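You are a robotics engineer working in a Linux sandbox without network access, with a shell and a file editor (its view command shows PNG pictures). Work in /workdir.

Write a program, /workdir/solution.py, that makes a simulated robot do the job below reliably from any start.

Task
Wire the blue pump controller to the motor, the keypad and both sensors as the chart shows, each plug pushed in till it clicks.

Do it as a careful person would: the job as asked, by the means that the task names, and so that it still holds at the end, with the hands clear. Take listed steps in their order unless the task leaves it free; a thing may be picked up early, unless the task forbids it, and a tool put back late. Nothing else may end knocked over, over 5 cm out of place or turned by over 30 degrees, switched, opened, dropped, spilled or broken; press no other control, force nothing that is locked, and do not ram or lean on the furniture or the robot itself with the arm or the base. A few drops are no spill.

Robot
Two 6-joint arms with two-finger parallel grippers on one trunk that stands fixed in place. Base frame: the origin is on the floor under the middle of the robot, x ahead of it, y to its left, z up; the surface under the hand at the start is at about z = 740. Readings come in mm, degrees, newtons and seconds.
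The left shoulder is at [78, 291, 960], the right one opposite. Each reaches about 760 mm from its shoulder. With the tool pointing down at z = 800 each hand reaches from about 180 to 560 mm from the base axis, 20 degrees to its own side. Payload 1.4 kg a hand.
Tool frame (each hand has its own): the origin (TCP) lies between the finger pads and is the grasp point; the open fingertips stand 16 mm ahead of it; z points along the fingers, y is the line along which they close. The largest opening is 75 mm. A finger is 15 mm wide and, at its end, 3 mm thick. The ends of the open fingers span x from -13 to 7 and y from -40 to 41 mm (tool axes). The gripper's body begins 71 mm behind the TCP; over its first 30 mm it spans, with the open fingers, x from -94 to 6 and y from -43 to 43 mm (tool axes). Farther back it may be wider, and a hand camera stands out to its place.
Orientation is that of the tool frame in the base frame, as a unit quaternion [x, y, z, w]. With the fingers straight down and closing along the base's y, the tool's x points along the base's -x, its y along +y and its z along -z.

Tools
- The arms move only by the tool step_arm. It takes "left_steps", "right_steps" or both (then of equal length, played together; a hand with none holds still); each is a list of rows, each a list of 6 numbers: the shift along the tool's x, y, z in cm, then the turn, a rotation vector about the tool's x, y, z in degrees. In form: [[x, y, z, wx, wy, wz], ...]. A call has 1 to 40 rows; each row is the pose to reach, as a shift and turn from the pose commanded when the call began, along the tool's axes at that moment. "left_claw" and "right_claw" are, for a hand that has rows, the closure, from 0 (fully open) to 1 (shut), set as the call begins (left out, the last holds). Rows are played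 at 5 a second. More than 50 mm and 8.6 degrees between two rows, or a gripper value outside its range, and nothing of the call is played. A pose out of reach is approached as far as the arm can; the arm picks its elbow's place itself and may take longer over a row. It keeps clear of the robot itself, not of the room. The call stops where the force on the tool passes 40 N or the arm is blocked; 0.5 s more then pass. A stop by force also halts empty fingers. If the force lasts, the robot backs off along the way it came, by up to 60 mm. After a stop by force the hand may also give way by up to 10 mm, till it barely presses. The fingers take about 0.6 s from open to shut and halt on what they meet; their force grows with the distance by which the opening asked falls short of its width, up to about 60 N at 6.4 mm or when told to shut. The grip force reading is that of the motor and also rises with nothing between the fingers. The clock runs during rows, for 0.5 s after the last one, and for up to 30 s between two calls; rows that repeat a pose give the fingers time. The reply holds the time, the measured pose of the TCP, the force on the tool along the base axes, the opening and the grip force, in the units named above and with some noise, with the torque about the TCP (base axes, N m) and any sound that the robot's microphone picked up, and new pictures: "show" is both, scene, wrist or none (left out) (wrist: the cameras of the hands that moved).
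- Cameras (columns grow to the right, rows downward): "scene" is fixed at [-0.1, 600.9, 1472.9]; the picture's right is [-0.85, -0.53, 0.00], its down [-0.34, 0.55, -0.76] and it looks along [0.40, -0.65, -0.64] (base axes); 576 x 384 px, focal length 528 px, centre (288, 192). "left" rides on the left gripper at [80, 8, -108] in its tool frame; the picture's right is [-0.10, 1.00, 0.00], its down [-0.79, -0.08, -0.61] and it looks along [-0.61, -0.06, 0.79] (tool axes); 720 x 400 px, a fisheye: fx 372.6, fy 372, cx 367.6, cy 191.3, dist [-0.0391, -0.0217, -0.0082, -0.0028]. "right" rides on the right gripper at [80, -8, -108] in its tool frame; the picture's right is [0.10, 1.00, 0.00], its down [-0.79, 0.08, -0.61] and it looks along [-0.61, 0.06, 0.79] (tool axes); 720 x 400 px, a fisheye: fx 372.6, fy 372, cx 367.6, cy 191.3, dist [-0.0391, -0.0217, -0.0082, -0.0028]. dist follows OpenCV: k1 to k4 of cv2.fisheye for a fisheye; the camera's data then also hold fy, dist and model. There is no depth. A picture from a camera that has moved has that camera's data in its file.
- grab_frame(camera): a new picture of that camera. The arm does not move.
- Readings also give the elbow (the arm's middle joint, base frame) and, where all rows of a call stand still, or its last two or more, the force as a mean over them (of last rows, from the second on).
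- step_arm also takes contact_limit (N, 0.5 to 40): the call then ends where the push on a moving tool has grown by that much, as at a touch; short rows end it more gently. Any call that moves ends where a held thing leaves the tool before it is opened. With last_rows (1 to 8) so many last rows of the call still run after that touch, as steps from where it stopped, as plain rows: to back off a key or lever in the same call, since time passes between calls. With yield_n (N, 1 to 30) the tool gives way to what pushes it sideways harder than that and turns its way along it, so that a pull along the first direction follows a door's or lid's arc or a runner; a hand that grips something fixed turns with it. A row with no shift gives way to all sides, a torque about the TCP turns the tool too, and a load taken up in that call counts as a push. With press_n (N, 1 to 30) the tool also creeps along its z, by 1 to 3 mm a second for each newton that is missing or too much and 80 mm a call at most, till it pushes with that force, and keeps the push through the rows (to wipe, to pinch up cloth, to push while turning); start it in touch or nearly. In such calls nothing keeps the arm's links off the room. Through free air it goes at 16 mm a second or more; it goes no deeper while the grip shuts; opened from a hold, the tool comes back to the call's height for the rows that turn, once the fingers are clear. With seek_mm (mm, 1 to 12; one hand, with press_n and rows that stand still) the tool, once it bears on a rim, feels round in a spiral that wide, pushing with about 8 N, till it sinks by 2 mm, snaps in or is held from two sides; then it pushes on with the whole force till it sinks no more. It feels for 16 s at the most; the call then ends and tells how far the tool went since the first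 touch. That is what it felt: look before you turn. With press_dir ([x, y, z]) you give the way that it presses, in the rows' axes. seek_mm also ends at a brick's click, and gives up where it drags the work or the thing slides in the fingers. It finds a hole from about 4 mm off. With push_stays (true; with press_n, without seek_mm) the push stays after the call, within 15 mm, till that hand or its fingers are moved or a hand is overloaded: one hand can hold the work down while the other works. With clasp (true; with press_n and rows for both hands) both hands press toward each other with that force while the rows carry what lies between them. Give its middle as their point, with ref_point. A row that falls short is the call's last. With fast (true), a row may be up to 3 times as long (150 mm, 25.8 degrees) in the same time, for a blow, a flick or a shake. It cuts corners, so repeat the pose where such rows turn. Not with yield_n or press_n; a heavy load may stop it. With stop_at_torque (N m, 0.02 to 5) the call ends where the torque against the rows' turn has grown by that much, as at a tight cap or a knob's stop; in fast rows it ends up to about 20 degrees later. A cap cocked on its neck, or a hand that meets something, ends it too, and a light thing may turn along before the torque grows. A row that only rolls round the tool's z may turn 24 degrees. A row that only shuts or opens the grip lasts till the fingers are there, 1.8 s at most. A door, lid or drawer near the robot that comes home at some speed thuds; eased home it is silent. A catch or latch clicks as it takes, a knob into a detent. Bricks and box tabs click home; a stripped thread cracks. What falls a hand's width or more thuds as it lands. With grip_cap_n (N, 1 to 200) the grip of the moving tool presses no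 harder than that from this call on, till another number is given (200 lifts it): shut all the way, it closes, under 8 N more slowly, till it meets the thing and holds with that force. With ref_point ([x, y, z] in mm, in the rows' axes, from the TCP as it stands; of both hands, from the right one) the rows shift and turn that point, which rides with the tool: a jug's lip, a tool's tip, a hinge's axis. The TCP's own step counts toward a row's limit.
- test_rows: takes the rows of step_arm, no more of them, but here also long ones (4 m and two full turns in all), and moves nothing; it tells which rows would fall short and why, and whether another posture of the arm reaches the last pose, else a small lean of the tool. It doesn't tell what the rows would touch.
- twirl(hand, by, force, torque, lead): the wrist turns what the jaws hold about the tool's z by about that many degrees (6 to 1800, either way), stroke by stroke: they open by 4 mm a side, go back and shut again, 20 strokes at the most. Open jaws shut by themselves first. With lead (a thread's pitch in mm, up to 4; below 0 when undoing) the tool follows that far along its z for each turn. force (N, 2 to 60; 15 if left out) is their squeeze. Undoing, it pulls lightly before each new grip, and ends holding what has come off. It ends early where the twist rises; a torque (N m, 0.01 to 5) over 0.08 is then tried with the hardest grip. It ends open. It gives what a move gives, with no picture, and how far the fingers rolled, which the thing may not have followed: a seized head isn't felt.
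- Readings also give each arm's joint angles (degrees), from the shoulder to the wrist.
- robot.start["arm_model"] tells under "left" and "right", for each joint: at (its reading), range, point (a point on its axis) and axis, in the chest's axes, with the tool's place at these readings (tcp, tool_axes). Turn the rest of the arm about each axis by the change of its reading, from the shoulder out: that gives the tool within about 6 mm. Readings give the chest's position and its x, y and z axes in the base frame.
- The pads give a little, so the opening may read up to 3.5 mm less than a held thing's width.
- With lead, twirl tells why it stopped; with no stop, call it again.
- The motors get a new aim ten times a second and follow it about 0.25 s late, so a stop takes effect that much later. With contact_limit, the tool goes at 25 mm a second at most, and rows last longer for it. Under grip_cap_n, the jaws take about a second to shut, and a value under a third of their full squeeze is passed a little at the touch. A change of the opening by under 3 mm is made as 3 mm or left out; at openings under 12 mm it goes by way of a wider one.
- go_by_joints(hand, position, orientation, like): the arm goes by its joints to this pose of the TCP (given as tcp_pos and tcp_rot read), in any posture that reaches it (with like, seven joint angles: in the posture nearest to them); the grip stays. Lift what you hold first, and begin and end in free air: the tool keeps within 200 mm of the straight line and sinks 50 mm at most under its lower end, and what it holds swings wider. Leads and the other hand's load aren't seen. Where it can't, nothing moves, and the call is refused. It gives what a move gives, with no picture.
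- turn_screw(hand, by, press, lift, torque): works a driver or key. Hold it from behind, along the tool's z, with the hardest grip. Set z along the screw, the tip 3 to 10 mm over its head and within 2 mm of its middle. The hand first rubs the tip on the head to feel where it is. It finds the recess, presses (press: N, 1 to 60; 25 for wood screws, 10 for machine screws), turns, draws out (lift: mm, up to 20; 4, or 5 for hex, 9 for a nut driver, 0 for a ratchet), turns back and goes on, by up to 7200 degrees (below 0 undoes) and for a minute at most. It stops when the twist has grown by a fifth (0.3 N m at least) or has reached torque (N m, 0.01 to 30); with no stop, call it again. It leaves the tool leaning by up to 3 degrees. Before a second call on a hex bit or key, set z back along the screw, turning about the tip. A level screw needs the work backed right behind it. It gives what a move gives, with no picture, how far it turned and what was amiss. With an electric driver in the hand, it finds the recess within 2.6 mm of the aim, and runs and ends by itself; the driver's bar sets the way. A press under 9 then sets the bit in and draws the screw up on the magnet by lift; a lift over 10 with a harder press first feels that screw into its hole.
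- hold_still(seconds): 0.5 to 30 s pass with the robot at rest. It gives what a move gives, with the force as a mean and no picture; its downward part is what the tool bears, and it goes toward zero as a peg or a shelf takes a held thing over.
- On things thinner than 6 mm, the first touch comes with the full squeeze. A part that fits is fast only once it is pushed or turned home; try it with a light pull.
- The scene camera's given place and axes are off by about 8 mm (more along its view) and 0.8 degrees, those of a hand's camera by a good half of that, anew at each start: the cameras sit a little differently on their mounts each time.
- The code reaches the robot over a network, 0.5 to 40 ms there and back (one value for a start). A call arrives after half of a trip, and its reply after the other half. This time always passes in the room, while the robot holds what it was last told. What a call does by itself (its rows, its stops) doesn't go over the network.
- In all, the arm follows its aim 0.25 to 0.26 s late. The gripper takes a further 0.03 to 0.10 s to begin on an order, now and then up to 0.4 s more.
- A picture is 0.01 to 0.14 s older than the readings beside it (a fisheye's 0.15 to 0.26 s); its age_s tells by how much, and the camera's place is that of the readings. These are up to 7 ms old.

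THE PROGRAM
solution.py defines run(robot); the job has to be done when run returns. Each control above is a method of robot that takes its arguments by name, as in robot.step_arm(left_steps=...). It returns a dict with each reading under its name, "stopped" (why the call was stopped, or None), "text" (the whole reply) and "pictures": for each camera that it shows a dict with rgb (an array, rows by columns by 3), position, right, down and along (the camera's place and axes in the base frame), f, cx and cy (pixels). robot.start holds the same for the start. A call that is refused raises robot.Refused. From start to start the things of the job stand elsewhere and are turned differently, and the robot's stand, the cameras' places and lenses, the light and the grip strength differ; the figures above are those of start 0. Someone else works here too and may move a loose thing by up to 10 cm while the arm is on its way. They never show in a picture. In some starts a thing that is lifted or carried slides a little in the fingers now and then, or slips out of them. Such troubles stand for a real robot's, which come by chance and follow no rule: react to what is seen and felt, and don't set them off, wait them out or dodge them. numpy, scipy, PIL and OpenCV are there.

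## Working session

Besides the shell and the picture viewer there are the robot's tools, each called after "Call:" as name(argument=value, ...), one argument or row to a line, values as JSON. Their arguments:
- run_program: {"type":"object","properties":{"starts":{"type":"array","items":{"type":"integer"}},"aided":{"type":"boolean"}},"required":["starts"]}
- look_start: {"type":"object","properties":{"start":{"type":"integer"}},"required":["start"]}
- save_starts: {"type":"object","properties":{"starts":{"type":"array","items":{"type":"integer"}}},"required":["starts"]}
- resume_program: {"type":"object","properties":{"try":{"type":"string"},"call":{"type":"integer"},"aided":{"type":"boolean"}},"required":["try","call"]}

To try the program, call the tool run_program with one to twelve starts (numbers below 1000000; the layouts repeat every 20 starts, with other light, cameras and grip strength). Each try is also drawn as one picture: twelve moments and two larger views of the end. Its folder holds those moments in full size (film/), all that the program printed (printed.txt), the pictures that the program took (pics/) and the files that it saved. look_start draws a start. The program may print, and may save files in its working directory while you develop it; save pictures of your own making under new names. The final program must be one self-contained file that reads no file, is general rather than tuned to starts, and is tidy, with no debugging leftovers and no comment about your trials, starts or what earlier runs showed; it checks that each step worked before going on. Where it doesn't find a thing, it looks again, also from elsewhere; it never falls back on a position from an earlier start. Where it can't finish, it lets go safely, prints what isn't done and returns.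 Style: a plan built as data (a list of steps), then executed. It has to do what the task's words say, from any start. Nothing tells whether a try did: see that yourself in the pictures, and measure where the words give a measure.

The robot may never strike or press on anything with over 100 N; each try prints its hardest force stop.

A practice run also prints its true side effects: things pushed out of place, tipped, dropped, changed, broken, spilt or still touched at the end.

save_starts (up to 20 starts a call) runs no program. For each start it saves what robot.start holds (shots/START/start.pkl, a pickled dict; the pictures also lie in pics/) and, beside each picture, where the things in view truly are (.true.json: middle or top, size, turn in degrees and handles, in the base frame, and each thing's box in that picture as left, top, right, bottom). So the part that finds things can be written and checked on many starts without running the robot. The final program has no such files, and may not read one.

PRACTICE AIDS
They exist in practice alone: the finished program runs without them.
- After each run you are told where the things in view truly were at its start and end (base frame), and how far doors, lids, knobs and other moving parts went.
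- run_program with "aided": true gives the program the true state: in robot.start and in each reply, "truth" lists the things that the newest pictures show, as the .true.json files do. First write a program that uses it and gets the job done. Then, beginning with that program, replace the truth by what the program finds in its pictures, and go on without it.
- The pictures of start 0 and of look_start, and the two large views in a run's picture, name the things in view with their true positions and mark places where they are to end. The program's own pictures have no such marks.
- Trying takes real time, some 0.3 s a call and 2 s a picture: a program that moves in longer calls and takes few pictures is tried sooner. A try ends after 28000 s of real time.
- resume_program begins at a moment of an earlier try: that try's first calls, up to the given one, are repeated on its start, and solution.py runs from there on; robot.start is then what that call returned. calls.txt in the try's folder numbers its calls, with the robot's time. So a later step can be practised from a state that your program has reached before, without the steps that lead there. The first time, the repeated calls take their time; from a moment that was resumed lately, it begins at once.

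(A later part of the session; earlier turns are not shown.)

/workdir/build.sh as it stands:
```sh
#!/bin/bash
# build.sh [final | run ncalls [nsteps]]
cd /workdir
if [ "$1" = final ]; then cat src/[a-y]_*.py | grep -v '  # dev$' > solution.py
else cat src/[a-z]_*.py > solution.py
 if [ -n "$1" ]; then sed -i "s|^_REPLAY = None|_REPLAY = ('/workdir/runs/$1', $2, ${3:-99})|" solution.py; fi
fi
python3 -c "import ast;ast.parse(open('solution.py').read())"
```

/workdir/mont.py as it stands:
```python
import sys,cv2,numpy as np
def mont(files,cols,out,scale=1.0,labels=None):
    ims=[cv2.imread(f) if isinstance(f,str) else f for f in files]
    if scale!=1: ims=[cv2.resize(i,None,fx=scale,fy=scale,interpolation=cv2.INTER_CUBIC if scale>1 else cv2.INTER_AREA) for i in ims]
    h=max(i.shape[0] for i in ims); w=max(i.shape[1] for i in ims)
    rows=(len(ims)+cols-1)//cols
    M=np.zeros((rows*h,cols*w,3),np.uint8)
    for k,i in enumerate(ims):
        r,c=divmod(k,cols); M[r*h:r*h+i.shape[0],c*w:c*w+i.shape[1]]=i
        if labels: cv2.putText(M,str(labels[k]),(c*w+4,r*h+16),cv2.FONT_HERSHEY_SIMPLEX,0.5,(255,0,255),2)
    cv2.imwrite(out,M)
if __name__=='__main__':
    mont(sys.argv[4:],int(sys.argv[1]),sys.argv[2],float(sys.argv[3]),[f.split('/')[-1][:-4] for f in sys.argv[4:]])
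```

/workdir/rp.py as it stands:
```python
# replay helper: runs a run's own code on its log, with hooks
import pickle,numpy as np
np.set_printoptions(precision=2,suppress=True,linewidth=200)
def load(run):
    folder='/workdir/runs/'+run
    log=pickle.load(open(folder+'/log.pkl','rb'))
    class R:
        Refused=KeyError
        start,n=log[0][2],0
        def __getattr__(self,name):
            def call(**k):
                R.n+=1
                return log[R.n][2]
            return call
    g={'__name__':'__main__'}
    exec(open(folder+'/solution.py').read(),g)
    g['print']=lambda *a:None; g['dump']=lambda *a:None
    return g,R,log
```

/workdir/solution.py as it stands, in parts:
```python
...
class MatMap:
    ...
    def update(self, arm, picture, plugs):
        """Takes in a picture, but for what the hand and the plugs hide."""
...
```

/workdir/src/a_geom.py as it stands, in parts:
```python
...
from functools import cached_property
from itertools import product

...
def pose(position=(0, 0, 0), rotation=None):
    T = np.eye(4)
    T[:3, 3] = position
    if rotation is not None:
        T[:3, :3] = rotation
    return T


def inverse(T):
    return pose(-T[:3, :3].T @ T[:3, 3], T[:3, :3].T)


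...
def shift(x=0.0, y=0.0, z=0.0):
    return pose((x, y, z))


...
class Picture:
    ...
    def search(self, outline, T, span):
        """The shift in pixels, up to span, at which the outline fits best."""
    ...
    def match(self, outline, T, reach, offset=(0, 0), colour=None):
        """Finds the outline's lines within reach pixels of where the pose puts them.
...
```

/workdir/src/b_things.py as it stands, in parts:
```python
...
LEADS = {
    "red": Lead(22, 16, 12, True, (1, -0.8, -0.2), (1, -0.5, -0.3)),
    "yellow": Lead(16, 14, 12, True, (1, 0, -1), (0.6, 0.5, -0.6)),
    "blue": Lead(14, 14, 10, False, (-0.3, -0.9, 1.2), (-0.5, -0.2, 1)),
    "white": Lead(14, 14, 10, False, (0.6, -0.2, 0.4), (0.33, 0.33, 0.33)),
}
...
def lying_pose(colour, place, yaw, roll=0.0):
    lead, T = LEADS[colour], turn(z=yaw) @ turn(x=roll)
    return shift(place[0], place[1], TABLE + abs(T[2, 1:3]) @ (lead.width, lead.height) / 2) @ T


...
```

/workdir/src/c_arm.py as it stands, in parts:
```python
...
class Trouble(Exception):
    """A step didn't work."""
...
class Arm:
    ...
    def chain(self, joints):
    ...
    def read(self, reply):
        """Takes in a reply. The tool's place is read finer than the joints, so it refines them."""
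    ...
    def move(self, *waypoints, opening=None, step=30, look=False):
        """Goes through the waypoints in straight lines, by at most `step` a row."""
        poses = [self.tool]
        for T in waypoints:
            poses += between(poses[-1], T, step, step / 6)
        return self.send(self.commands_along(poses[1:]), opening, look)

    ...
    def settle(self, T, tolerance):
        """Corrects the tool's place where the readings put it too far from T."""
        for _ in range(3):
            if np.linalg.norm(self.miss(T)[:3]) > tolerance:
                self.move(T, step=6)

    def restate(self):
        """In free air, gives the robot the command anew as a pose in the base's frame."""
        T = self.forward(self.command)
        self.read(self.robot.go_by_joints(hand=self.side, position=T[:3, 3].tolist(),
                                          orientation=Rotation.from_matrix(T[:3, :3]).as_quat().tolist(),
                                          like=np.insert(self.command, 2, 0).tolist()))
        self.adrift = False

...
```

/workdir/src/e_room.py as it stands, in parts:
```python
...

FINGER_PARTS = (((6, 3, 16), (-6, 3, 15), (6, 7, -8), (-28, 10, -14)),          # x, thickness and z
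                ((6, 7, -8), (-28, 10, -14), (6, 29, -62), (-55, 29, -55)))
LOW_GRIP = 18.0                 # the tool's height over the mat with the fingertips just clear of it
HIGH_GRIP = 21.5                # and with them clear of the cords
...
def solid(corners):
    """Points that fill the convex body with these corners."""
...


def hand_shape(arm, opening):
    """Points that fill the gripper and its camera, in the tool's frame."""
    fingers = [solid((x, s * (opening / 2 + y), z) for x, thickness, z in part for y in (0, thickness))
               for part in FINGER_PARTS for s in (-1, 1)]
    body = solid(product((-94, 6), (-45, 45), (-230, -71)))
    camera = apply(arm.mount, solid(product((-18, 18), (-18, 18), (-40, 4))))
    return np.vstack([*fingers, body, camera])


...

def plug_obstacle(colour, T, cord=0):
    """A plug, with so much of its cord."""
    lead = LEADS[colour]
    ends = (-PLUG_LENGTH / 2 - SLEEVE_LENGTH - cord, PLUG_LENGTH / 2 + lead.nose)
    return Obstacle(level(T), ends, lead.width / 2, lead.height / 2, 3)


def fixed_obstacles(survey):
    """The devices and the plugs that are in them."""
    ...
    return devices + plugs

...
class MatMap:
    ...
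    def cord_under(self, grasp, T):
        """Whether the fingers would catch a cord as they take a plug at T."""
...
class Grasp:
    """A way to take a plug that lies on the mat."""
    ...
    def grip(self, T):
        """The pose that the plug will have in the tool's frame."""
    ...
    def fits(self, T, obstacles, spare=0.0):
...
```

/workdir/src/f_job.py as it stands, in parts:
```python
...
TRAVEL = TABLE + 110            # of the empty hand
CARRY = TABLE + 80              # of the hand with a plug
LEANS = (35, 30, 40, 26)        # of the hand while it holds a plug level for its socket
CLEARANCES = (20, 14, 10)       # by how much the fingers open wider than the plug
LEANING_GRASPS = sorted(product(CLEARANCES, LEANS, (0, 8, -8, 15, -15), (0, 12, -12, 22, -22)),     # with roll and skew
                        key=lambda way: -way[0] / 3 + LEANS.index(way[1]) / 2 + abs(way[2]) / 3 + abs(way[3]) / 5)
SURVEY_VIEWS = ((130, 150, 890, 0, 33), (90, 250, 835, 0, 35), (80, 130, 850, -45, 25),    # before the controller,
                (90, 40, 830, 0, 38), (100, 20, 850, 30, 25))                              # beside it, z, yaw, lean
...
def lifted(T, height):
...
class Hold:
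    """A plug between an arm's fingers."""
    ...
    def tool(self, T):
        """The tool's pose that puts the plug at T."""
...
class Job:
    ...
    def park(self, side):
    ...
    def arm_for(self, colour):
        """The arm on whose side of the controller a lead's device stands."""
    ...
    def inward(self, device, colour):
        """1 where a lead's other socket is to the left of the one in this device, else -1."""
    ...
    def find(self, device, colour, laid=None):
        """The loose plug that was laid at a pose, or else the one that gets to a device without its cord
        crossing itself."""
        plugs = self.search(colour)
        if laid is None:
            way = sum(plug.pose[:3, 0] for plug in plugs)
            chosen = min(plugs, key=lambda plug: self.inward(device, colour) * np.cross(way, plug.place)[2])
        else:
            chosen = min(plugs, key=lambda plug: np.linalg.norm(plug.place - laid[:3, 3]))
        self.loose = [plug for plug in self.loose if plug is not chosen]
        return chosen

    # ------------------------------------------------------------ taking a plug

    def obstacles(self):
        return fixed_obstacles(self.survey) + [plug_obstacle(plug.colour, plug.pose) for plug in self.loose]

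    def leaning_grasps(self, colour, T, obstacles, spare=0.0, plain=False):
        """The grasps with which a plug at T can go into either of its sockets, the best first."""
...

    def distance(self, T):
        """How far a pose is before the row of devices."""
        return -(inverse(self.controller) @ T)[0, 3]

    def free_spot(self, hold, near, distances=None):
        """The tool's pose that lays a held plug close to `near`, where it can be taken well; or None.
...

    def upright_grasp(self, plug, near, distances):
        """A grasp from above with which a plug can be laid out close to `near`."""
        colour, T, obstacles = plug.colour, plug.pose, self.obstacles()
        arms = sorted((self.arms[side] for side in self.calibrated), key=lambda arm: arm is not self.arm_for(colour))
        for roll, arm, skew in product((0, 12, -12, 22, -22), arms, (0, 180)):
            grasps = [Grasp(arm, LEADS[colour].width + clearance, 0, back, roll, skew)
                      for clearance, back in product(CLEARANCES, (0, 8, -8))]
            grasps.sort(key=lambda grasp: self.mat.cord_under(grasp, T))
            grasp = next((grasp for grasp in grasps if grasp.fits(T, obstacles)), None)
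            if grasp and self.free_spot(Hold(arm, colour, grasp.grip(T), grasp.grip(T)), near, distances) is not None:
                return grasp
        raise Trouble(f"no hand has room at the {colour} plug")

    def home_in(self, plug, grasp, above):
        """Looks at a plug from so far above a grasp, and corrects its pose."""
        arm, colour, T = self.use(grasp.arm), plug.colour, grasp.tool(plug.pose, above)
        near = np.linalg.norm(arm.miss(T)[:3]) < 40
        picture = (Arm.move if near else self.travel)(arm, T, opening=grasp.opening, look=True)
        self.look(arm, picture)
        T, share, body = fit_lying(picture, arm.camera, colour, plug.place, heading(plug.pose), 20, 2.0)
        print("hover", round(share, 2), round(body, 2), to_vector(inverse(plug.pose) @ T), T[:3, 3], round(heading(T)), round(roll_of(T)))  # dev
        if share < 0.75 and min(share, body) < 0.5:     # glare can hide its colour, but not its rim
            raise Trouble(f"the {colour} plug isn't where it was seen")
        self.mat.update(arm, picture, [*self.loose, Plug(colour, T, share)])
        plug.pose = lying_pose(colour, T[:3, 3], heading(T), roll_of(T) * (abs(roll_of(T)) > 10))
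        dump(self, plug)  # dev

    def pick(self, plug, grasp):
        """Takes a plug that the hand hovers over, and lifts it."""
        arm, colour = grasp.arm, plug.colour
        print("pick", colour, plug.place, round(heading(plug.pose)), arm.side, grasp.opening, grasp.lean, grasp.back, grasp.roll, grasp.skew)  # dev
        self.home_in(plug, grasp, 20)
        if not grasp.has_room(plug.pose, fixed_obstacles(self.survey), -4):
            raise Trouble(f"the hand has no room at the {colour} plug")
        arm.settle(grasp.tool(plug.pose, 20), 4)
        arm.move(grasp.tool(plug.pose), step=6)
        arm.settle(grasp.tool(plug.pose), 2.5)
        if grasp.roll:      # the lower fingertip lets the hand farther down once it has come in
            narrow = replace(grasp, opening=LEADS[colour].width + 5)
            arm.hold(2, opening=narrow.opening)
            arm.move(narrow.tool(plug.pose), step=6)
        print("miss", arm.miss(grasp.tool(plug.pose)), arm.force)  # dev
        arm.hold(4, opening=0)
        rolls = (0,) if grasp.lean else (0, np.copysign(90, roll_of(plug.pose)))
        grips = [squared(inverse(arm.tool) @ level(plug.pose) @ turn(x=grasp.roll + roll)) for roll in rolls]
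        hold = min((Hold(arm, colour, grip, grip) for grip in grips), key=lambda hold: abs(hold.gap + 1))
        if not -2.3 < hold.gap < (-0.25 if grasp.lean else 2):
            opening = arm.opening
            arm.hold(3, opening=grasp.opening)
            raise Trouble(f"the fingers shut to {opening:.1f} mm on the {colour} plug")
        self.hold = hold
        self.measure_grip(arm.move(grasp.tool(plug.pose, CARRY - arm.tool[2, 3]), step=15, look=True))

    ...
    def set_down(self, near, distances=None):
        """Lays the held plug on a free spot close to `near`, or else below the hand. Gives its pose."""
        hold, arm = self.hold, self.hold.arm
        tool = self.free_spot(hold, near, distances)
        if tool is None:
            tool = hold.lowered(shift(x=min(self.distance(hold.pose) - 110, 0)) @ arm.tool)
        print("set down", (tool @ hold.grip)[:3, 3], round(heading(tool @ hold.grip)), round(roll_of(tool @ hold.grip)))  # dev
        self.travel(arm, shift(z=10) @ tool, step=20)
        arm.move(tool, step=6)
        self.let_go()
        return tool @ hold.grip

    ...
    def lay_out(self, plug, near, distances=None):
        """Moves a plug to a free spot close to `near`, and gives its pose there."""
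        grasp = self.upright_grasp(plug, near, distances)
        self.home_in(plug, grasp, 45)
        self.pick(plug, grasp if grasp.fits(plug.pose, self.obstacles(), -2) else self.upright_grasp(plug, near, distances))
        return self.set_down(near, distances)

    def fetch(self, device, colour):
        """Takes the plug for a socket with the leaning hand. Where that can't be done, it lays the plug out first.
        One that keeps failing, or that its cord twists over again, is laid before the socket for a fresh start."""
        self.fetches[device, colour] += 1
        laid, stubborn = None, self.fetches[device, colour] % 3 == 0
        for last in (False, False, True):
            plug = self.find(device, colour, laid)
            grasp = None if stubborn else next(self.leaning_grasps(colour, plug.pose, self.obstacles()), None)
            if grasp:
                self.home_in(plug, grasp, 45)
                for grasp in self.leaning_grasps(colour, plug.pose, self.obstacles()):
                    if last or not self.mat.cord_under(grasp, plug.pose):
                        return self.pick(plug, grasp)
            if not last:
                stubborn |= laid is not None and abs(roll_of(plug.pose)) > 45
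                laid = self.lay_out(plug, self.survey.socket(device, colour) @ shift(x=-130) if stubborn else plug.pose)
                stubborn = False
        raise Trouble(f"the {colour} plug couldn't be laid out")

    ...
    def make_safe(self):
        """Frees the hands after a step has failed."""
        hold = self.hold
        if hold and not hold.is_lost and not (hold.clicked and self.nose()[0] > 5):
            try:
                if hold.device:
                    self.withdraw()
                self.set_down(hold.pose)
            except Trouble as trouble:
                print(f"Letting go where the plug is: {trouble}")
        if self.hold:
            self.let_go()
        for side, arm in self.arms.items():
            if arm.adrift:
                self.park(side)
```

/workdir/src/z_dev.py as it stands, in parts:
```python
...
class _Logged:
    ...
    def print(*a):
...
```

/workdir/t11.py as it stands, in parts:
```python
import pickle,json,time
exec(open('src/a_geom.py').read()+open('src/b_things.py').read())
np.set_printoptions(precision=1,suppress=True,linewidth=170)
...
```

View /workdir/tmp/a.png

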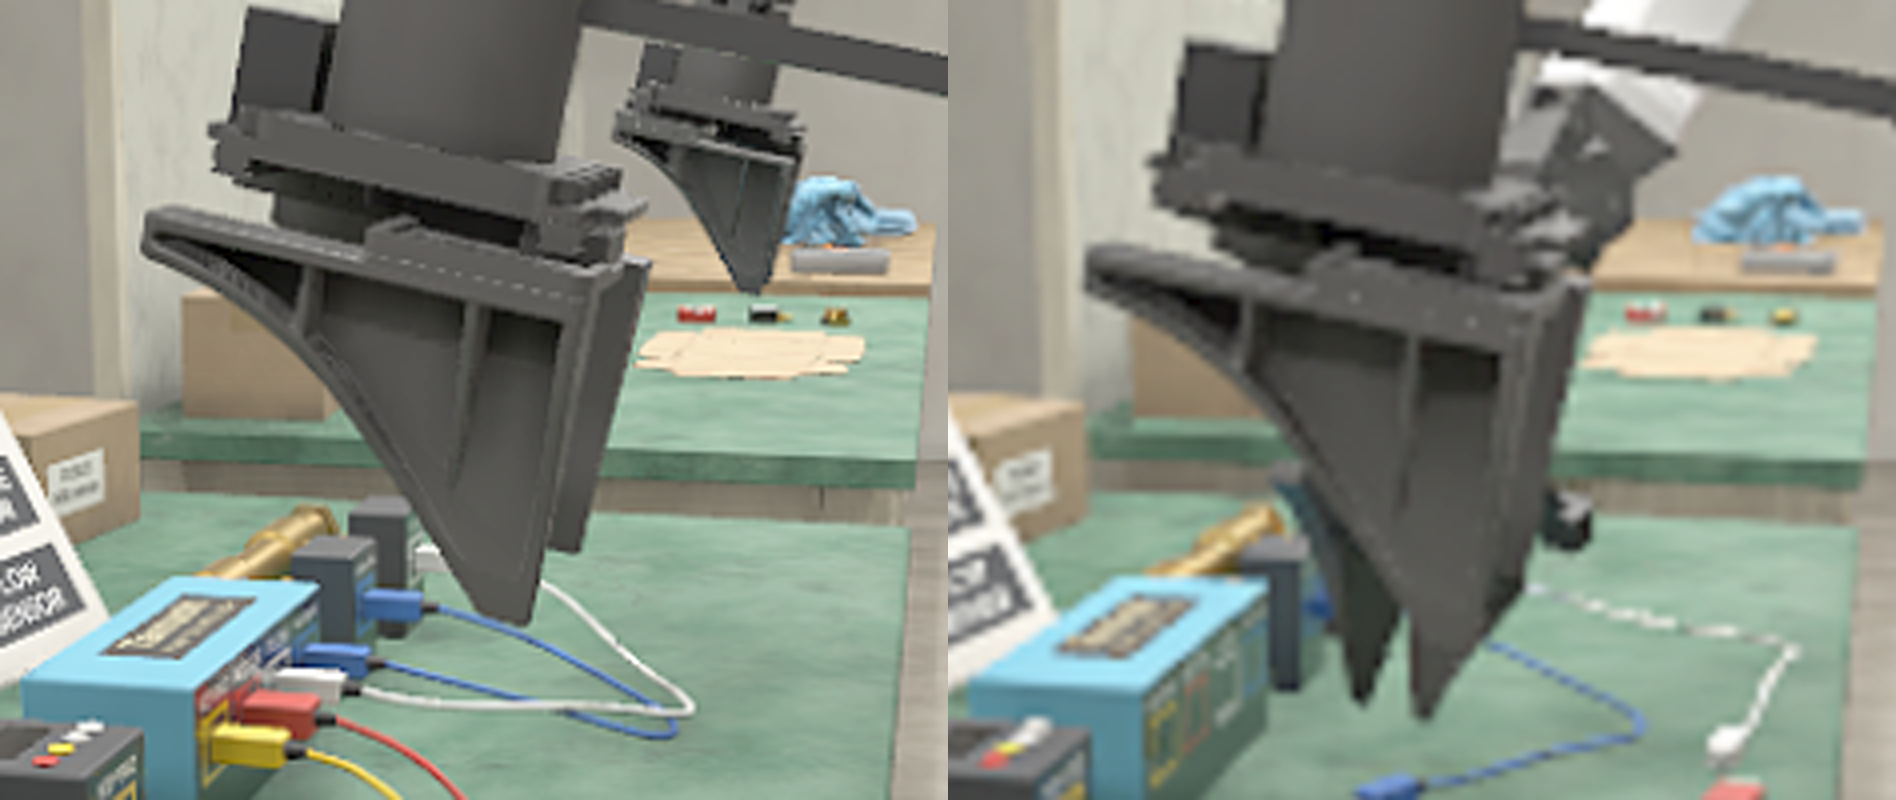

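```bash
cd /workdir && cat > t41.py <<'E'
import glob,re,numpy as np,collections
rows=[]
for f in sorted(glob.glob('runs/02[6-9]_*/out.txt')+glob.glob('runs/03*_*/out.txt')):
    L=open(f).read().splitlines()
    for i,l in enumerate(L):
        m=re.match(r'\[(\d+)\] pick (\w+) \[(.*?)\] (-?\d+) (\w+) ([\d.]+) (\d+) ([-\d.]+) ([-\d.]+) ([-\d.]+)',l)
        if not m: continue
        hov=miss=over=None
        for k in L[i+1:i+7]:
            if ' hover ' in k and hov is None: hov=int(k[1:k.index(']')])
            if ' miss ' in k:
                miss=int(k[1:k.index(']')]); v=np.array(re.findall(r'\[([-\d. ]+)\]',k)[1].split(),float)
            if ' grip ' in k:
                a=re.findall(r'\[([-\d. ]+)\]',k)
                if len(a)>=4: over=np.array(a[-1].split(),float)
                break
        if miss and hov: rows.append((f[5:-8],m[2],float(m[6]),int(m[7]),float(m[9]),float(m[10]),miss-hov,v,over))
print(len(rows))
print(collections.Counter((r[6]-2*(r[4]!=0)) for r in rows))
g=collections.defaultdict(list)
for r in rows:
    if r[8] is not None: g[(r[3]>0,round(abs(r[4])),abs(r[5]))].append(r[8][2])
for k in sorted(g): print(k,len(g[k]),np.round(np.percentile(g[k],[0,10,50,90,100]),1))
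V=np.array([r[7] for r in rows]); print(np.round(np.percentile(V[:,:3],[0,1,10,50,90,99,100],axis=0),1))
for r in rows:
    if r[6]-2*(r[4]!=0)>2: print(r)
E
python3 t41.py
```

```text
280
Counter({1: 206, 2: 51, 4: 13, 3: 8, 7: 2})
(False, 0, 0.0) 24 [-0.2 -0.1 12.5 14.3 14.8]
(True, 0, 0.0) 222 [ 8.6  9.4 10.6 11.2 12.5]
(True, 0, 12.0) 5 [10.5 10.6 10.8 11.8 12.3]
(True, 0, 22.0) 2 [9.8 9.8 9.8 9.9 9.9]
(True, 8, 0.0) 7 [11.  11.1 12.  13.2 13.7]
(True, 8, 12.0) 1 [12.1 12.1 12.1 12.1 12.1]
(True, 15, 0.0) 10 [11.2 11.9 12.5 13.5 13.8]
(True, 15, 12.0) 4 [12.4 12.4 13.8 15.1 15.2]
(True, 15, 22.0) 4 [11.6 12.5 15.5 17.  17.2]
[[ -2.6  -3.5 -14.1]
 [ -2.   -2.4  -2.4]
 [ -1.1  -1.5  -1.2]
 [  0.1   0.1  -0.3]
 [  1.1   1.5   0.8]
 [  2.2   3.3   2. ]
 [  2.9   3.4   2.5]]
('026_start8', 'yellow', 36.0, 35, 0.0, 0.0, 3, array([ 0.54, -0.27, -0.46,  0.02,  0.04, -0.08]), array([-9.4 ,  0.09, 10.45]))
('028_start26', 'yellow', 40.60766922526503, 35, 0.0, 12.0, 3, array([-1.48, -0.15, -0.68, -0.14, -0.32, -0.13]), array([-6.  ,  0.32, 10.99]))
('028_start26', 'white', 34.0, 35, 0.0, 0.0, 4, array([ 1.54,  2.53, -1.05, -0.63,  0.46,  0.69]), array([-8.47, -0.16, 10.6 ]))
('028_start32', 'yellow', 36.0, 35, 15.0, 0.0, 6, array([ 0.62, -0.88,  0.27,  0.22,  0.06, -0.22]), array([-8.33,  0.02, 13.81]))
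('028_start35', 'yellow', 36.0, 35, 0.0, 0.0, 4, array([ 0.01, -2.39,  0.25,  0.32, -0.09,  0.17]), array([-8.250e+00, -1.000e-02,  1.097e+01]))
('028_start38', 'blue', 28.0, 35, -8.0, 0.0, 6, array([-1.42, -0.95, -0.85,  0.33, -0.02, -0.08]), array([-7.25, -0.28, 13.7 ]))
('030_start21', 'red', 42.0, 35, 0.0, 0.0, 3, array([ 1.11, -2.08, -0.72,  0.55,  0.11, -0.52]), array([-8.99,  0.1 ,  9.5 ]))
('030_start21', 'white', 34.0, 35, 0.0, 0.0, 4, array([ 0.42,  1.82, -2.36, -0.33,  0.36,  0.74]), array([-6.86,  0.11, 10.65]))
('030_start22', 'yellow', 36.0, 35, 0.0, 0.0, 3, array([-1.93,  0.04, -1.36, -0.08, -0.37, -0.08]), array([-7.09, -0.05, 11.09]))
('030_start22', 'red', 42.0, 26, 15.0, 0.0, 6, array([ 2.36, -0.92, -0.26,  0.28,  0.46,  0.14]), array([-8.37,  0.  , 12.32]))
('032_start25', 'blue', 34.0, 35, 0.0, 0.0, 4, array([-2.  , -2.85,  0.07,  0.42, -0.44, -0.32]), array([-6.74, -0.06, 11.38]))
('032_start25', 'white', 34.0, 35, 0.0, 0.0, 4, array([-2.65, -3.51,  0.21,  0.61, -0.73, -0.71]), array([-6.32, -0.06, 10.89]))
('032_start27', 'red', 42.0, 0, 0.0, 0.0, 4, array([ 0.26,  0.3 ,  0.29, -0.05, -0.03,  0.04]), array([-1.03, -0.06, 13.48]))
('032_start27', 'blue', 34.0, 35, -8.0, 0.0, 5, array([ 1.55, -1.64,  1.07,  0.01,  0.08, -0.23]), array([-9.550e+00, -1.000e-02,  1.121e+01]))
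('032_start27', 'blue', 34.0, 35, 0.0, 0.0, 7, array([ 2.88, -0.28, -2.18,  0.1 ,  0.88,  0.04]), array([-5.540e+00,  1.000e-02,  1.133e+01]))
('032_start27', 'yellow', 36.0, 35, 0.0, 0.0, 4, array([-2.28,  2.98,  1.55, -0.44, -0.59,  0.12]), array([-6.1 , -0.16, 10.35]))
('032_start27', 'red', 42.0, 35, 0.0, 0.0, 3, array([ 0.47, -1.76, -1.7 ,  0.53,  0.41, -0.55]), array([-8.15, -0.02,  9.23]))
('032_start29', 'white', 34.0, 35, 0.0, 0.0, 7, array([ 1.34,  1.88, -2.59, -0.29,  0.65,  0.49]), array([-3.4 , -0.15, 10.01]))
('032_start36', 'red', 42.0, 35, 0.0, 0.0, 4, array([ 1.22, -2.64, -1.18,  0.54,  0.34, -0.46]), array([-7.96, -0.16,  8.59]))
('032_start36', 'yellow', 36.0, 35, 0.0, 0.0, 3, array([-1.78,  1.22,  0.87,  0.04, -0.16,  0.11]), array([-6.1 ,  0.23, 10.77]))
('032_start68', 'red', 32.0, 0, 0.0, 0.0, 3, array([-0.9 ,  1.31, -0.59, -0.13,  0.05,  0.01]), array([-8.83,  0.17, 14.31]))
('033_start63', 'white', 34.0, 35, 0.0, 0.0, 4, array([ 0.51,  3.26, -0.02, -0.5 , -0.02,  0.31]), array([-9.7 , -0.2 , 10.66]))
('033_start63', 'yellow', 36.0, 0, 0.0, 0.0, 4, array([  0.36,  -0.1 , -14.06,   0.27,  -0.23,   0.02]), None)
```

```bash
cd /workdir && cat > t42.py <<'E'
from dev import *
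for col in ('yellow',):
  T=lying_pose(col,(0,0),0)
  for lean in (26,35,40):
    for roll in (0,8,15):
        print(lean,roll,[inverse(Grasp(None,LEADS[col].width+5,lean,8.0,roll,skew).grip(T))[[0,2],3].round(1) for skew in (0,12,-12,22,-22)])
E
python3 t42.py; grep -h -A6 "pick yellow.* 15.0 22" runs/03*/out.txt | cut -c1-200 | head -50
```

```text
26 0 [array([-8., 11.]), array([-7.8, 11. ]), array([-7.8, 11. ]), array([-7.4, 11. ]), array([-7.4, 11. ])]
26 8 [array([-8. , 12.5]), array([-8. , 12.3]), array([-7.6, 12.6]), array([-7.8, 12.3]), array([-7.1, 12.7])]
26 15 [array([-8. , 13.7]), array([-8.2, 13.5]), array([-7.4, 14. ]), array([-8.1, 13.4]), array([-6.7, 14.1])]
35 0 [array([-8., 11.]), array([-7.8, 11. ]), array([-7.8, 11. ]), array([-7.4, 11. ]), array([-7.4, 11. ])]
35 8 [array([-8. , 12.5]), array([-8. , 12.3]), array([-7.6, 12.6]), array([-7.8, 12.3]), array([-7.1, 12.7])]
35 15 [array([-8. , 13.7]), array([-8.2, 13.5]), array([-7.4, 14. ]), array([-8.1, 13.4]), array([-6.7, 14.1])]
40 0 [array([-8., 11.]), array([-7.8, 11. ]), array([-7.8, 11. ]), array([-7.4, 11. ]), array([-7.4, 11. ])]
40 8 [array([-8. , 12.5]), array([-8. , 12.3]), array([-7.6, 12.6]), array([-7.8, 12.3]), array([-7.1, 12.7])]
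40 15 [array([-8. , 13.7]), array([-8.2, 13.5]), array([-7.4, 14. ]), array([-8.1, 13.4]), array([-6.7, 14.1])]
[157] pick yellow [452.54 141.39 747.  ] -121 left 44.447393579652555 30 8.0 15.0 22
[158] look {} [-0.  0. -0.]
[158] hover 0.92 0.74 [0.18 0.5  0.2  0.35 0.7  0.24] [452.88 140.98 747.2 ] -120 0
[161] miss [ 0.2   3.32  1.58 -0.26 -0.05  0.51] [-0.6  0.2  1.3]
[163] grip 0.64 [ 0.66 -0.01 -0.68  0.06  0.43 -0.21] 0.83 [ 2.65  0.07 -0.1   0.07  7.13 -0.17] 14.8 [-6.95  0.   16.49]
[164] lined [ 1.94 -0.53  0.36  0.31  0.45  0.43] [-0.41  0.92  0.11]
[164] look {'cont': 1.0, 'keyp': 1.0, 'moto': 1.0} [-0.47  0.5  -0.11]
--
[139] pick yellow [452.19 140.89 747.  ] -121 left 44.447393579652555 30 8.0 15.0 22
[140] look {} [-0.  0. -0.]
[140] hover 0.91 0.83 [0.06 0.52 0.48 0.16 0.37 0.32] [452.6  140.57 747.48] -120 0
[143] miss [ 0.42  3.32  2.   -0.75  0.03  0.62] [ 0.3 -0.3  1. ]
[145] grip 0.75 [ 1.67  0.07  0.39  0.02  0.97 -0.22] 0.9 [ 3.91  0.01  0.22  0.05  5.13 -0.18] 14.9 [-7.4  -0.09 14.51]
[146] lined [0.72 0.23 1.22 0.19 0.35 0.34] [-0.26  1.01 -0.4 ]
[146] look {'cont': 1.0, 'keyp': 1.0, 'moto': 1.0} [-0.24  0.52  0.39]
--
[119] pick yellow [453.3  140.87 747.  ] -120 left 44.447393579652555 26 8.0 15.0 22
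[120] look {} [-0.  0. -0.]
[120] hover 0.91 0.84 [ 0.06  0.09  0.08  0.12  0.64 -0.01] [453.35 140.77 747.08] -120 0
[123] miss [ 0.12  3.45  1.55 -0.59 -0.17  0.43] [ 0.2 -0.8  0.8]
[125] grip 0.63 [-0.55 -0.07 -1.72 -0.1   0.11 -0.07] 0.65 [ 1.56 -0.16 -2.2  -0.11  4.37  0.04] 15.2 [-6.16  0.04 17.2 ]
[126] lined [ 1.58 -0.07  0.39 -0.19  0.03  0.23] [ 0.09  0.63 -0.43]
[126] look {'cont': 1.0, 'keyp': 1.0, 'moto': 1.0} [-0.07  0.06 -0.03]
```

```bash
cd /workdir && mkdir -p old/v5 && cp src/* old/v5/ && python3 - <<'E'
import re
def sub(f,a,b):
    s=open(f).read(); assert s.count(a)==1,(f,a,s.count(a)); open(f,'w').write(s.replace(a,b))
sub('src/e_room.py','''FINGER_PARTS = (((6, 3, 16), (-6, 3, 15), (6, 7, -8), (-28, 10, -14)),          # x, thickness and z
                ((6, 7, -8), (-28, 10, -14), (6, 29, -62), (-55, 29, -55)))
''','''FINGER_EDGES = (((6, 3, 16), (-6, 3, 15)), ((6, 7, -8), (-28, 10, -14)),        # across it: x, thickness and z
                ((6, 19, -37), (-53, 21, -37)), ((6, 29, -62), (-89, 29, -55)))
''')
sub('src/e_room.py','''    fingers = [solid((x, s * (opening / 2 + y), z) for x, thickness, z in part for y in (0, thickness))
               for part in FINGER_PARTS for s in (-1, 1)]
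''','''    fingers = [solid((x, s * (opening / 2 + y), z) for x, thickness, z in lower + upper for y in (0, thickness))
               for lower, upper in zip(FINGER_EDGES, FINGER_EDGES[1:]) for s in (-1, 1)]
''')
sub('src/e_room.py','''def plug_obstacle(colour, T, cord=0):''','''def plug_obstacle(colour, T, cord=0, margin=3):''')
sub('src/e_room.py','''lead.width / 2, lead.height / 2, 3)''','''lead.width / 2, lead.height / 2, margin)''')
sub('src/c_arm.py','''    def restate(self):''','''    def come_down(self, T):
        """Lowers the tool to T. It makes corrections from a little above, so as not to drag on what is below."""
        self.move(T, step=6)
        for tolerance in (2.5, 4):
            if np.linalg.norm(self.miss(T)[:3]) > tolerance:
                self.move(shift(z=5) @ T, T, step=6)
        if np.linalg.norm(self.miss(T)[:3]) > 7:
            raise Trouble(f"the {self.side} hand is held up on its way down")

    def restate(self):''')
sub('src/f_job.py','''        arm.move(grasp.tool(plug.pose), step=6)
        arm.settle(grasp.tool(plug.pose), 2.5)
''','''        arm.come_down(grasp.tool(plug.pose))
''')
sub('src/f_job.py','''        arm.move(tool, step=6)
        arm.settle(tool, 2.5)
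''','''        arm.come_down(tool)
''')
sub('src/f_job.py','''        """The loose plug that was laid at a pose, or else the one that gets to a device without its cord
        crossing itself."""
        plugs = self.search(colour)
        if laid is None:
            way = sum(plug.pose[:3, 0] for plug in plugs)
            chosen = min(plugs, key=lambda plug: self.inward(device, colour) * np.cross(way, plug.place)[2])
        else:
            chosen = min(plugs, key=lambda plug: np.linalg.norm(plug.place - laid[:3, 3]))
        self.loose = [plug for plug in self.loose if plug is not chosen]
        return chosen
''','''        """The loose plug that was laid at a pose, or else the one that gets to a device without its cord
        crossing itself. Where that one is hemmed in, the lead's other plug will do."""
        plugs = self.search(colour)
        if laid is None:
            way = sum(plug.pose[:3, 0] for plug in plugs)
            plugs.sort(key=lambda plug: self.inward(device, colour) * np.cross(way, plug.place)[2])
        else:
            plugs.sort(key=lambda plug: np.linalg.norm(plug.place - laid[:3, 3]))
        chosen = next(filter(self.has_grasp, plugs), plugs[0])
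        self.loose = [plug for plug in self.loose if plug is not chosen]
        return chosen
''')
sub('src/f_job.py','''    def obstacles(self):
        return fixed_obstacles(self.survey) + [plug_obstacle(plug.colour, plug.pose) for plug in self.loose]
''','''    def obstacles(self, plug, margin=3):
        """What the hand has to keep clear of at a plug, and by how much of the other loose ones."""
        others = [plug_obstacle(other.colour, other.pose, margin=margin) for other in self.loose if other is not plug]
        return fixed_obstacles(self.survey) + others
''')
sub('src/f_job.py','''    def distance(self, T):''','''    def upright_grasps(self, plug, obstacles):
        """The grasps from above with which a plug can be moved, the best first."""
        colour, T = plug.colour, plug.pose
        arms = sorted((self.arms[side] for side in self.calibrated), key=lambda arm: arm is not self.arm_for(colour))
        for roll, arm, skew in product((0, 12, -12, 22, -22), arms, (0, 180)):
            grasps = [Grasp(arm, LEADS[colour].width + clearance, 0, back, roll, skew)
                      for clearance, back in product(CLEARANCES, (0, 8, -8))]
            grasps.sort(key=lambda grasp: self.mat.cord_under(grasp, T))
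            yield from islice((grasp for grasp in grasps if grasp.fits(T, obstacles)), 1)

    def has_grasp(self, plug):
        obstacles = self.obstacles(plug)
        return any(self.upright_grasps(plug, obstacles)) or any(self.leaning_grasps(plug.colour, plug.pose, obstacles))

    def distance(self, T):''')
s=open('src/f_job.py').read()
a=s.index('    def upright_grasp(self'); b=s.index('    def home_in(')
s=s[:a]+'''    def moving_grasp(self, plug, near, distances):
        """A grasp with which a plug can be laid out close to `near`. At need a finger may nudge another loose plug."""
        for margin in (3, 0, -np.inf):
            obstacles = self.obstacles(plug, margin)
            for grasp in chain(self.upright_grasps(plug, obstacles),
                               islice(self.leaning_grasps(plug.colour, plug.pose, obstacles), 1)):
                grip = grasp.grip(plug.pose)
                if self.free_spot(Hold(grasp.arm, plug.colour, grip, grip), near, distances) is not None:
                    return grasp
        raise Trouble(f"no hand has room at the {plug.colour} plug")

'''+s[b:]
open('src/f_job.py','w').write(s)
sub('src/f_job.py','''        grasp = self.upright_grasp(plug, near, distances)
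        self.home_in(plug, grasp, 45)
        self.pick(plug, grasp if grasp.fits(plug.pose, self.obstacles(), -2) else self.upright_grasp(plug, near, distances))
''','''        grasp = self.moving_grasp(plug, near, distances)
        self.home_in(plug, grasp, 45)
        if not grasp.fits(plug.pose, self.obstacles(plug), -2):
            grasp = self.moving_grasp(plug, near, distances)
        self.pick(plug, grasp)
''')
sub('src/f_job.py','next(self.leaning_grasps(colour, plug.pose, self.obstacles()), None)','next(self.leaning_grasps(colour, plug.pose, self.obstacles(plug)), None)')
sub('src/f_job.py','for grasp in self.leaning_grasps(colour, plug.pose, self.obstacles()):','for grasp in self.leaning_grasps(colour, plug.pose, self.obstacles(plug)):')
sub('src/f_job.py','''        for side, arm in self.arms.items():
            if arm.adrift:
                self.park(side)
''','''        for side, arm in self.arms.items():
            if arm.adrift:
                self.park(side)
            elif arm.tool[2, 3] < CARRY:
                arm.move(lifted(arm.tool, TRAVEL), step=20)
''')
sub('src/a_geom.py','from itertools import product','from itertools import chain, islice, product')
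E
grep -n "obstacles()" src/*; grep -n "chain" src/*.py | head; ./build.sh
```

```text
src/a_geom.py:12:from itertools import chain, islice, product
src/c_arm.py:64:    def chain(self, joints):
src/c_arm.py:75:        return self.chain(joints)[0]
src/c_arm.py:79:        T, points, axes = self.chain(joints)
src/c_arm.py:177:        T, points, axes = self.chain(joints)
src/f_job.py:287:            for grasp in chain(self.upright_grasps(plug, obstacles),
```

```bash
cd /workdir && cat > t43.py <<'E'
import sys,time,pickle
from rp import load
import numpy as np
run=sys.argv[1]; at=set(map(int,sys.argv[2:]))
g,R,log=load(run)
N={}
exec(open('/workdir/solution.py').read(),N); N['print']=lambda *a:None
old=g['Job'].search
class Stop(BaseException): pass
def search(self,colour):
    out=old(self,colour)
    if R.n in at:
        at.discard(R.n)
        job=N['Job'].__new__(N['Job']); vars(job).update(vars(self))
        for p in out:
            t=time.time(); print(R.n,p.colour,p.place,round(N['heading'](p.pose)),job.has_grasp(p),time.time()-t)
            for m in (3,0,-np.inf):
                ob=job.obstacles(p,m)
                print('  ',m,[(x.arm.side,x.opening,x.back,x.roll,x.skew) for x in job.upright_grasps(p,ob)],[(round(x.opening),x.lean,x.roll,x.skew) for x in N['islice'](job.leaning_grasps(colour,p.pose,ob),2)])
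            t=time.time()
            keep=job.loose; job.loose=[q for q in keep if q is not p]
            try: x=job.moving_grasp(p,p.pose,None); print('   ->',(x.arm.side,x.opening,x.lean,x.back,x.roll,x.skew),time.time()-t)
            except Exception as e: print('   ',e,time.time()-t)
            job.loose=keep
        if not at: raise Stop
    return out
g['Job'].search=search
try: g['_run'](R())
except Stop: pass
E
time python3 t43.py 033_start63 117 132 215
```

```text
117 yellow [414.82 163.11 746.49] -118 True 0.02521228790283203
   3 [('left', 36, 0, 0, 0), ('left', 36, 0, 0, 180), ('left', 36, 0, 12, 0), ('left', 36, 0, 12, 180), ('left', 36, 0, -12, 0), ('left', 36, 0, -12, 180), ('left', 36, 0, 22, 0), ('left', 36, 0, 22, 180)] [(41, 35, np.float64(0.0), 12), (41, 30, np.float64(0.0), 12)]
   0 [('left', 36, 0, 0, 0), ('left', 36, 0, 0, 180), ('left', 36, 0, 12, 0), ('left', 36, 0, 12, 180), ('left', 36, 0, -12, 0), ('left', 36, 0, -12, 180), ('left', 36, 0, 22, 0), ('left', 36, 0, 22, 180)] [(41, 35, np.float64(0.0), 12), (41, 30, np.float64(0.0), 12)]
   -inf [('left', 36, 0, 0, 0), ('left', 36, 0, 0, 180), ('left', 36, 0, 12, 0), ('left', 36, 0, 12, 180), ('left', 36, 0, -12, 0), ('left', 36, 0, -12, 180), ('left', 36, 0, 22, 0), ('left', 36, 0, 22, 180)] [(41, 35, np.float64(0.0), 12), (41, 30, np.float64(0.0), 12)]
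   -> ('left', 36, 0, 0, 0, 0) 0.06699275970458984
117 yellow [452.27 140.56 746.87] -118 True 0.013622045516967773
   3 [('left', 30, -8, 0, 0), ('left', 36, 0, 12, 0), ('left', 36, 0, 22, 0), ('left', 36, 0, 22, 180)] [(44, 40, np.float64(15.0), 22), (44, 26, np.float64(15.0), 22)]
   0 [('left', 30, -8, 0, 0), ('left', 36, 0, 12, 0), ('left', 36, 0, 22, 0), ('left', 36, 0, 22, 180)] [(44, 40, np.float64(15.0), 22), (44, 26, np.float64(15.0), 22)]
   -inf [('left', 30, -8, 0, 0), ('left', 36, 0, 12, 0), ('left', 36, 0, 22, 0), ('left', 36, 0, 22, 180)] [(44, 40, np.float64(15.0), 22), (44, 26, np.float64(15.0), 22)]
   -> ('left', 30, 0, -8, 0, 0) 0.20908498764038086
132 yellow [422.26  63.7  749.83] -49 True 0.2745199203491211
   3 [('right', 30, -8, 12, 180), ('left', 36, 0, 22, 0), ('right', 36, 0, 22, 0), ('right', 36, 0, 22, 180)] [(34, 40, np.float64(15.0), -22)]
   0 [('right', 36, -8, 12, 180), ('left', 36, 0, 22, 0), ('right', 36, 0, 22, 0), ('right', 36, 0, 22, 180)] [(30, 40, np.float64(15.0), 0), (26, 35, np.float64(15.0), 0)]
   -inf [('left', 36, 8, 12, 0), ('right', 36, 8, 12, 0), ('right', 36, 0, 12, 180), ('left', 36, 0, 22, 0), ('right', 36, 0, 22, 0), ('right', 36, 0, 22, 180)] [(36, 35, np.float64(0.0), 0), (36, 30, np.float64(0.0), 0)]
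   -> ('right', 30, 0, -8, 12, 180) 0.35347652435302734
132 yellow [423.16  92.09 747.7 ] -23 False 0.9184219837188721
   3 [] []
   0 [] []
   -inf [('left', 36, 8, 12, 0), ('right', 36, 8, 12, 0), ('left', 36, 0, 22, 0), ('right', 36, 0, 22, 0)] [(36, 35, np.float64(0.0), 0), (36, 30, np.float64(0.0), 0)]
   -> ('left', 36, 0, 8, 12, 0) 1.3858098983764648
215 yellow [424.85  86.18 747.99] 44 True 0.025789260864257812
   3 [('left', 36, 0, 0, 180), ('left', 36, 0, -12, 180), ('left', 36, 8, -22, 0), ('left', 36, 0, -22, 180)] [(36, 35, np.float64(0.0), 0), (36, 30, np.float64(0.0), 0)]
   0 [('left', 36, 0, 0, 180), ('left', 36, 0, -12, 180), ('left', 36, 8, -22, 0), ('left', 36, 0, -22, 180)] [(36, 35, np.float64(0.0), 0), (36, 30, np.float64(0.0), 0)]
   -inf [('left', 36, 0, 0, 180), ('left', 36, 0, -12, 180), ('left', 36, 8, -22, 0), ('left', 36, 0, -22, 180)] [(36, 35, np.float64(0.0), 0), (36, 30, np.float64(0.0), 0)]
   -> ('left', 36, 0, 0, 0, 180) 0.05428791046142578
real	1m26.506s
user	1m31.149s
sys	0m1.763s
```

```bash
cd /workdir && python3 - <<'E'
def sub(f,a,b):
    s=open(f).read(); assert s.count(a)==1,(f,a,s.count(a)); open(f,'w').write(s.replace(a,b))
sub('src/f_job.py','''LEANING_GRASPS = sorted(product(CLEARANCES, LEANS, (0, 8, -8, 15, -15), (0, 12, -12, 22, -22)),     # with roll and skew
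                        key=lambda way: -way[0] / 3 + LEANS.index(way[1]) / 2 + abs(way[2]) / 3 + abs(way[3]) / 5)
''','''LEANING_GRASPS = sorted(((clearance, lean, roll, skew) for clearance, lean, roll, skew
                         in product(CLEARANCES, LEANS, (0, 8, -8, 15, -15), (0, 12, -12, 22, -22))
                         if abs(roll) + abs(skew) <= 30),       # more of both would hold the plug by its top edge
                        key=lambda way: -way[0] / 3 + LEANS.index(way[1]) / 2 + abs(way[2]) / 3 + abs(way[3]) / 5)
''')
E
./build.sh
```

```text
(no output)
```

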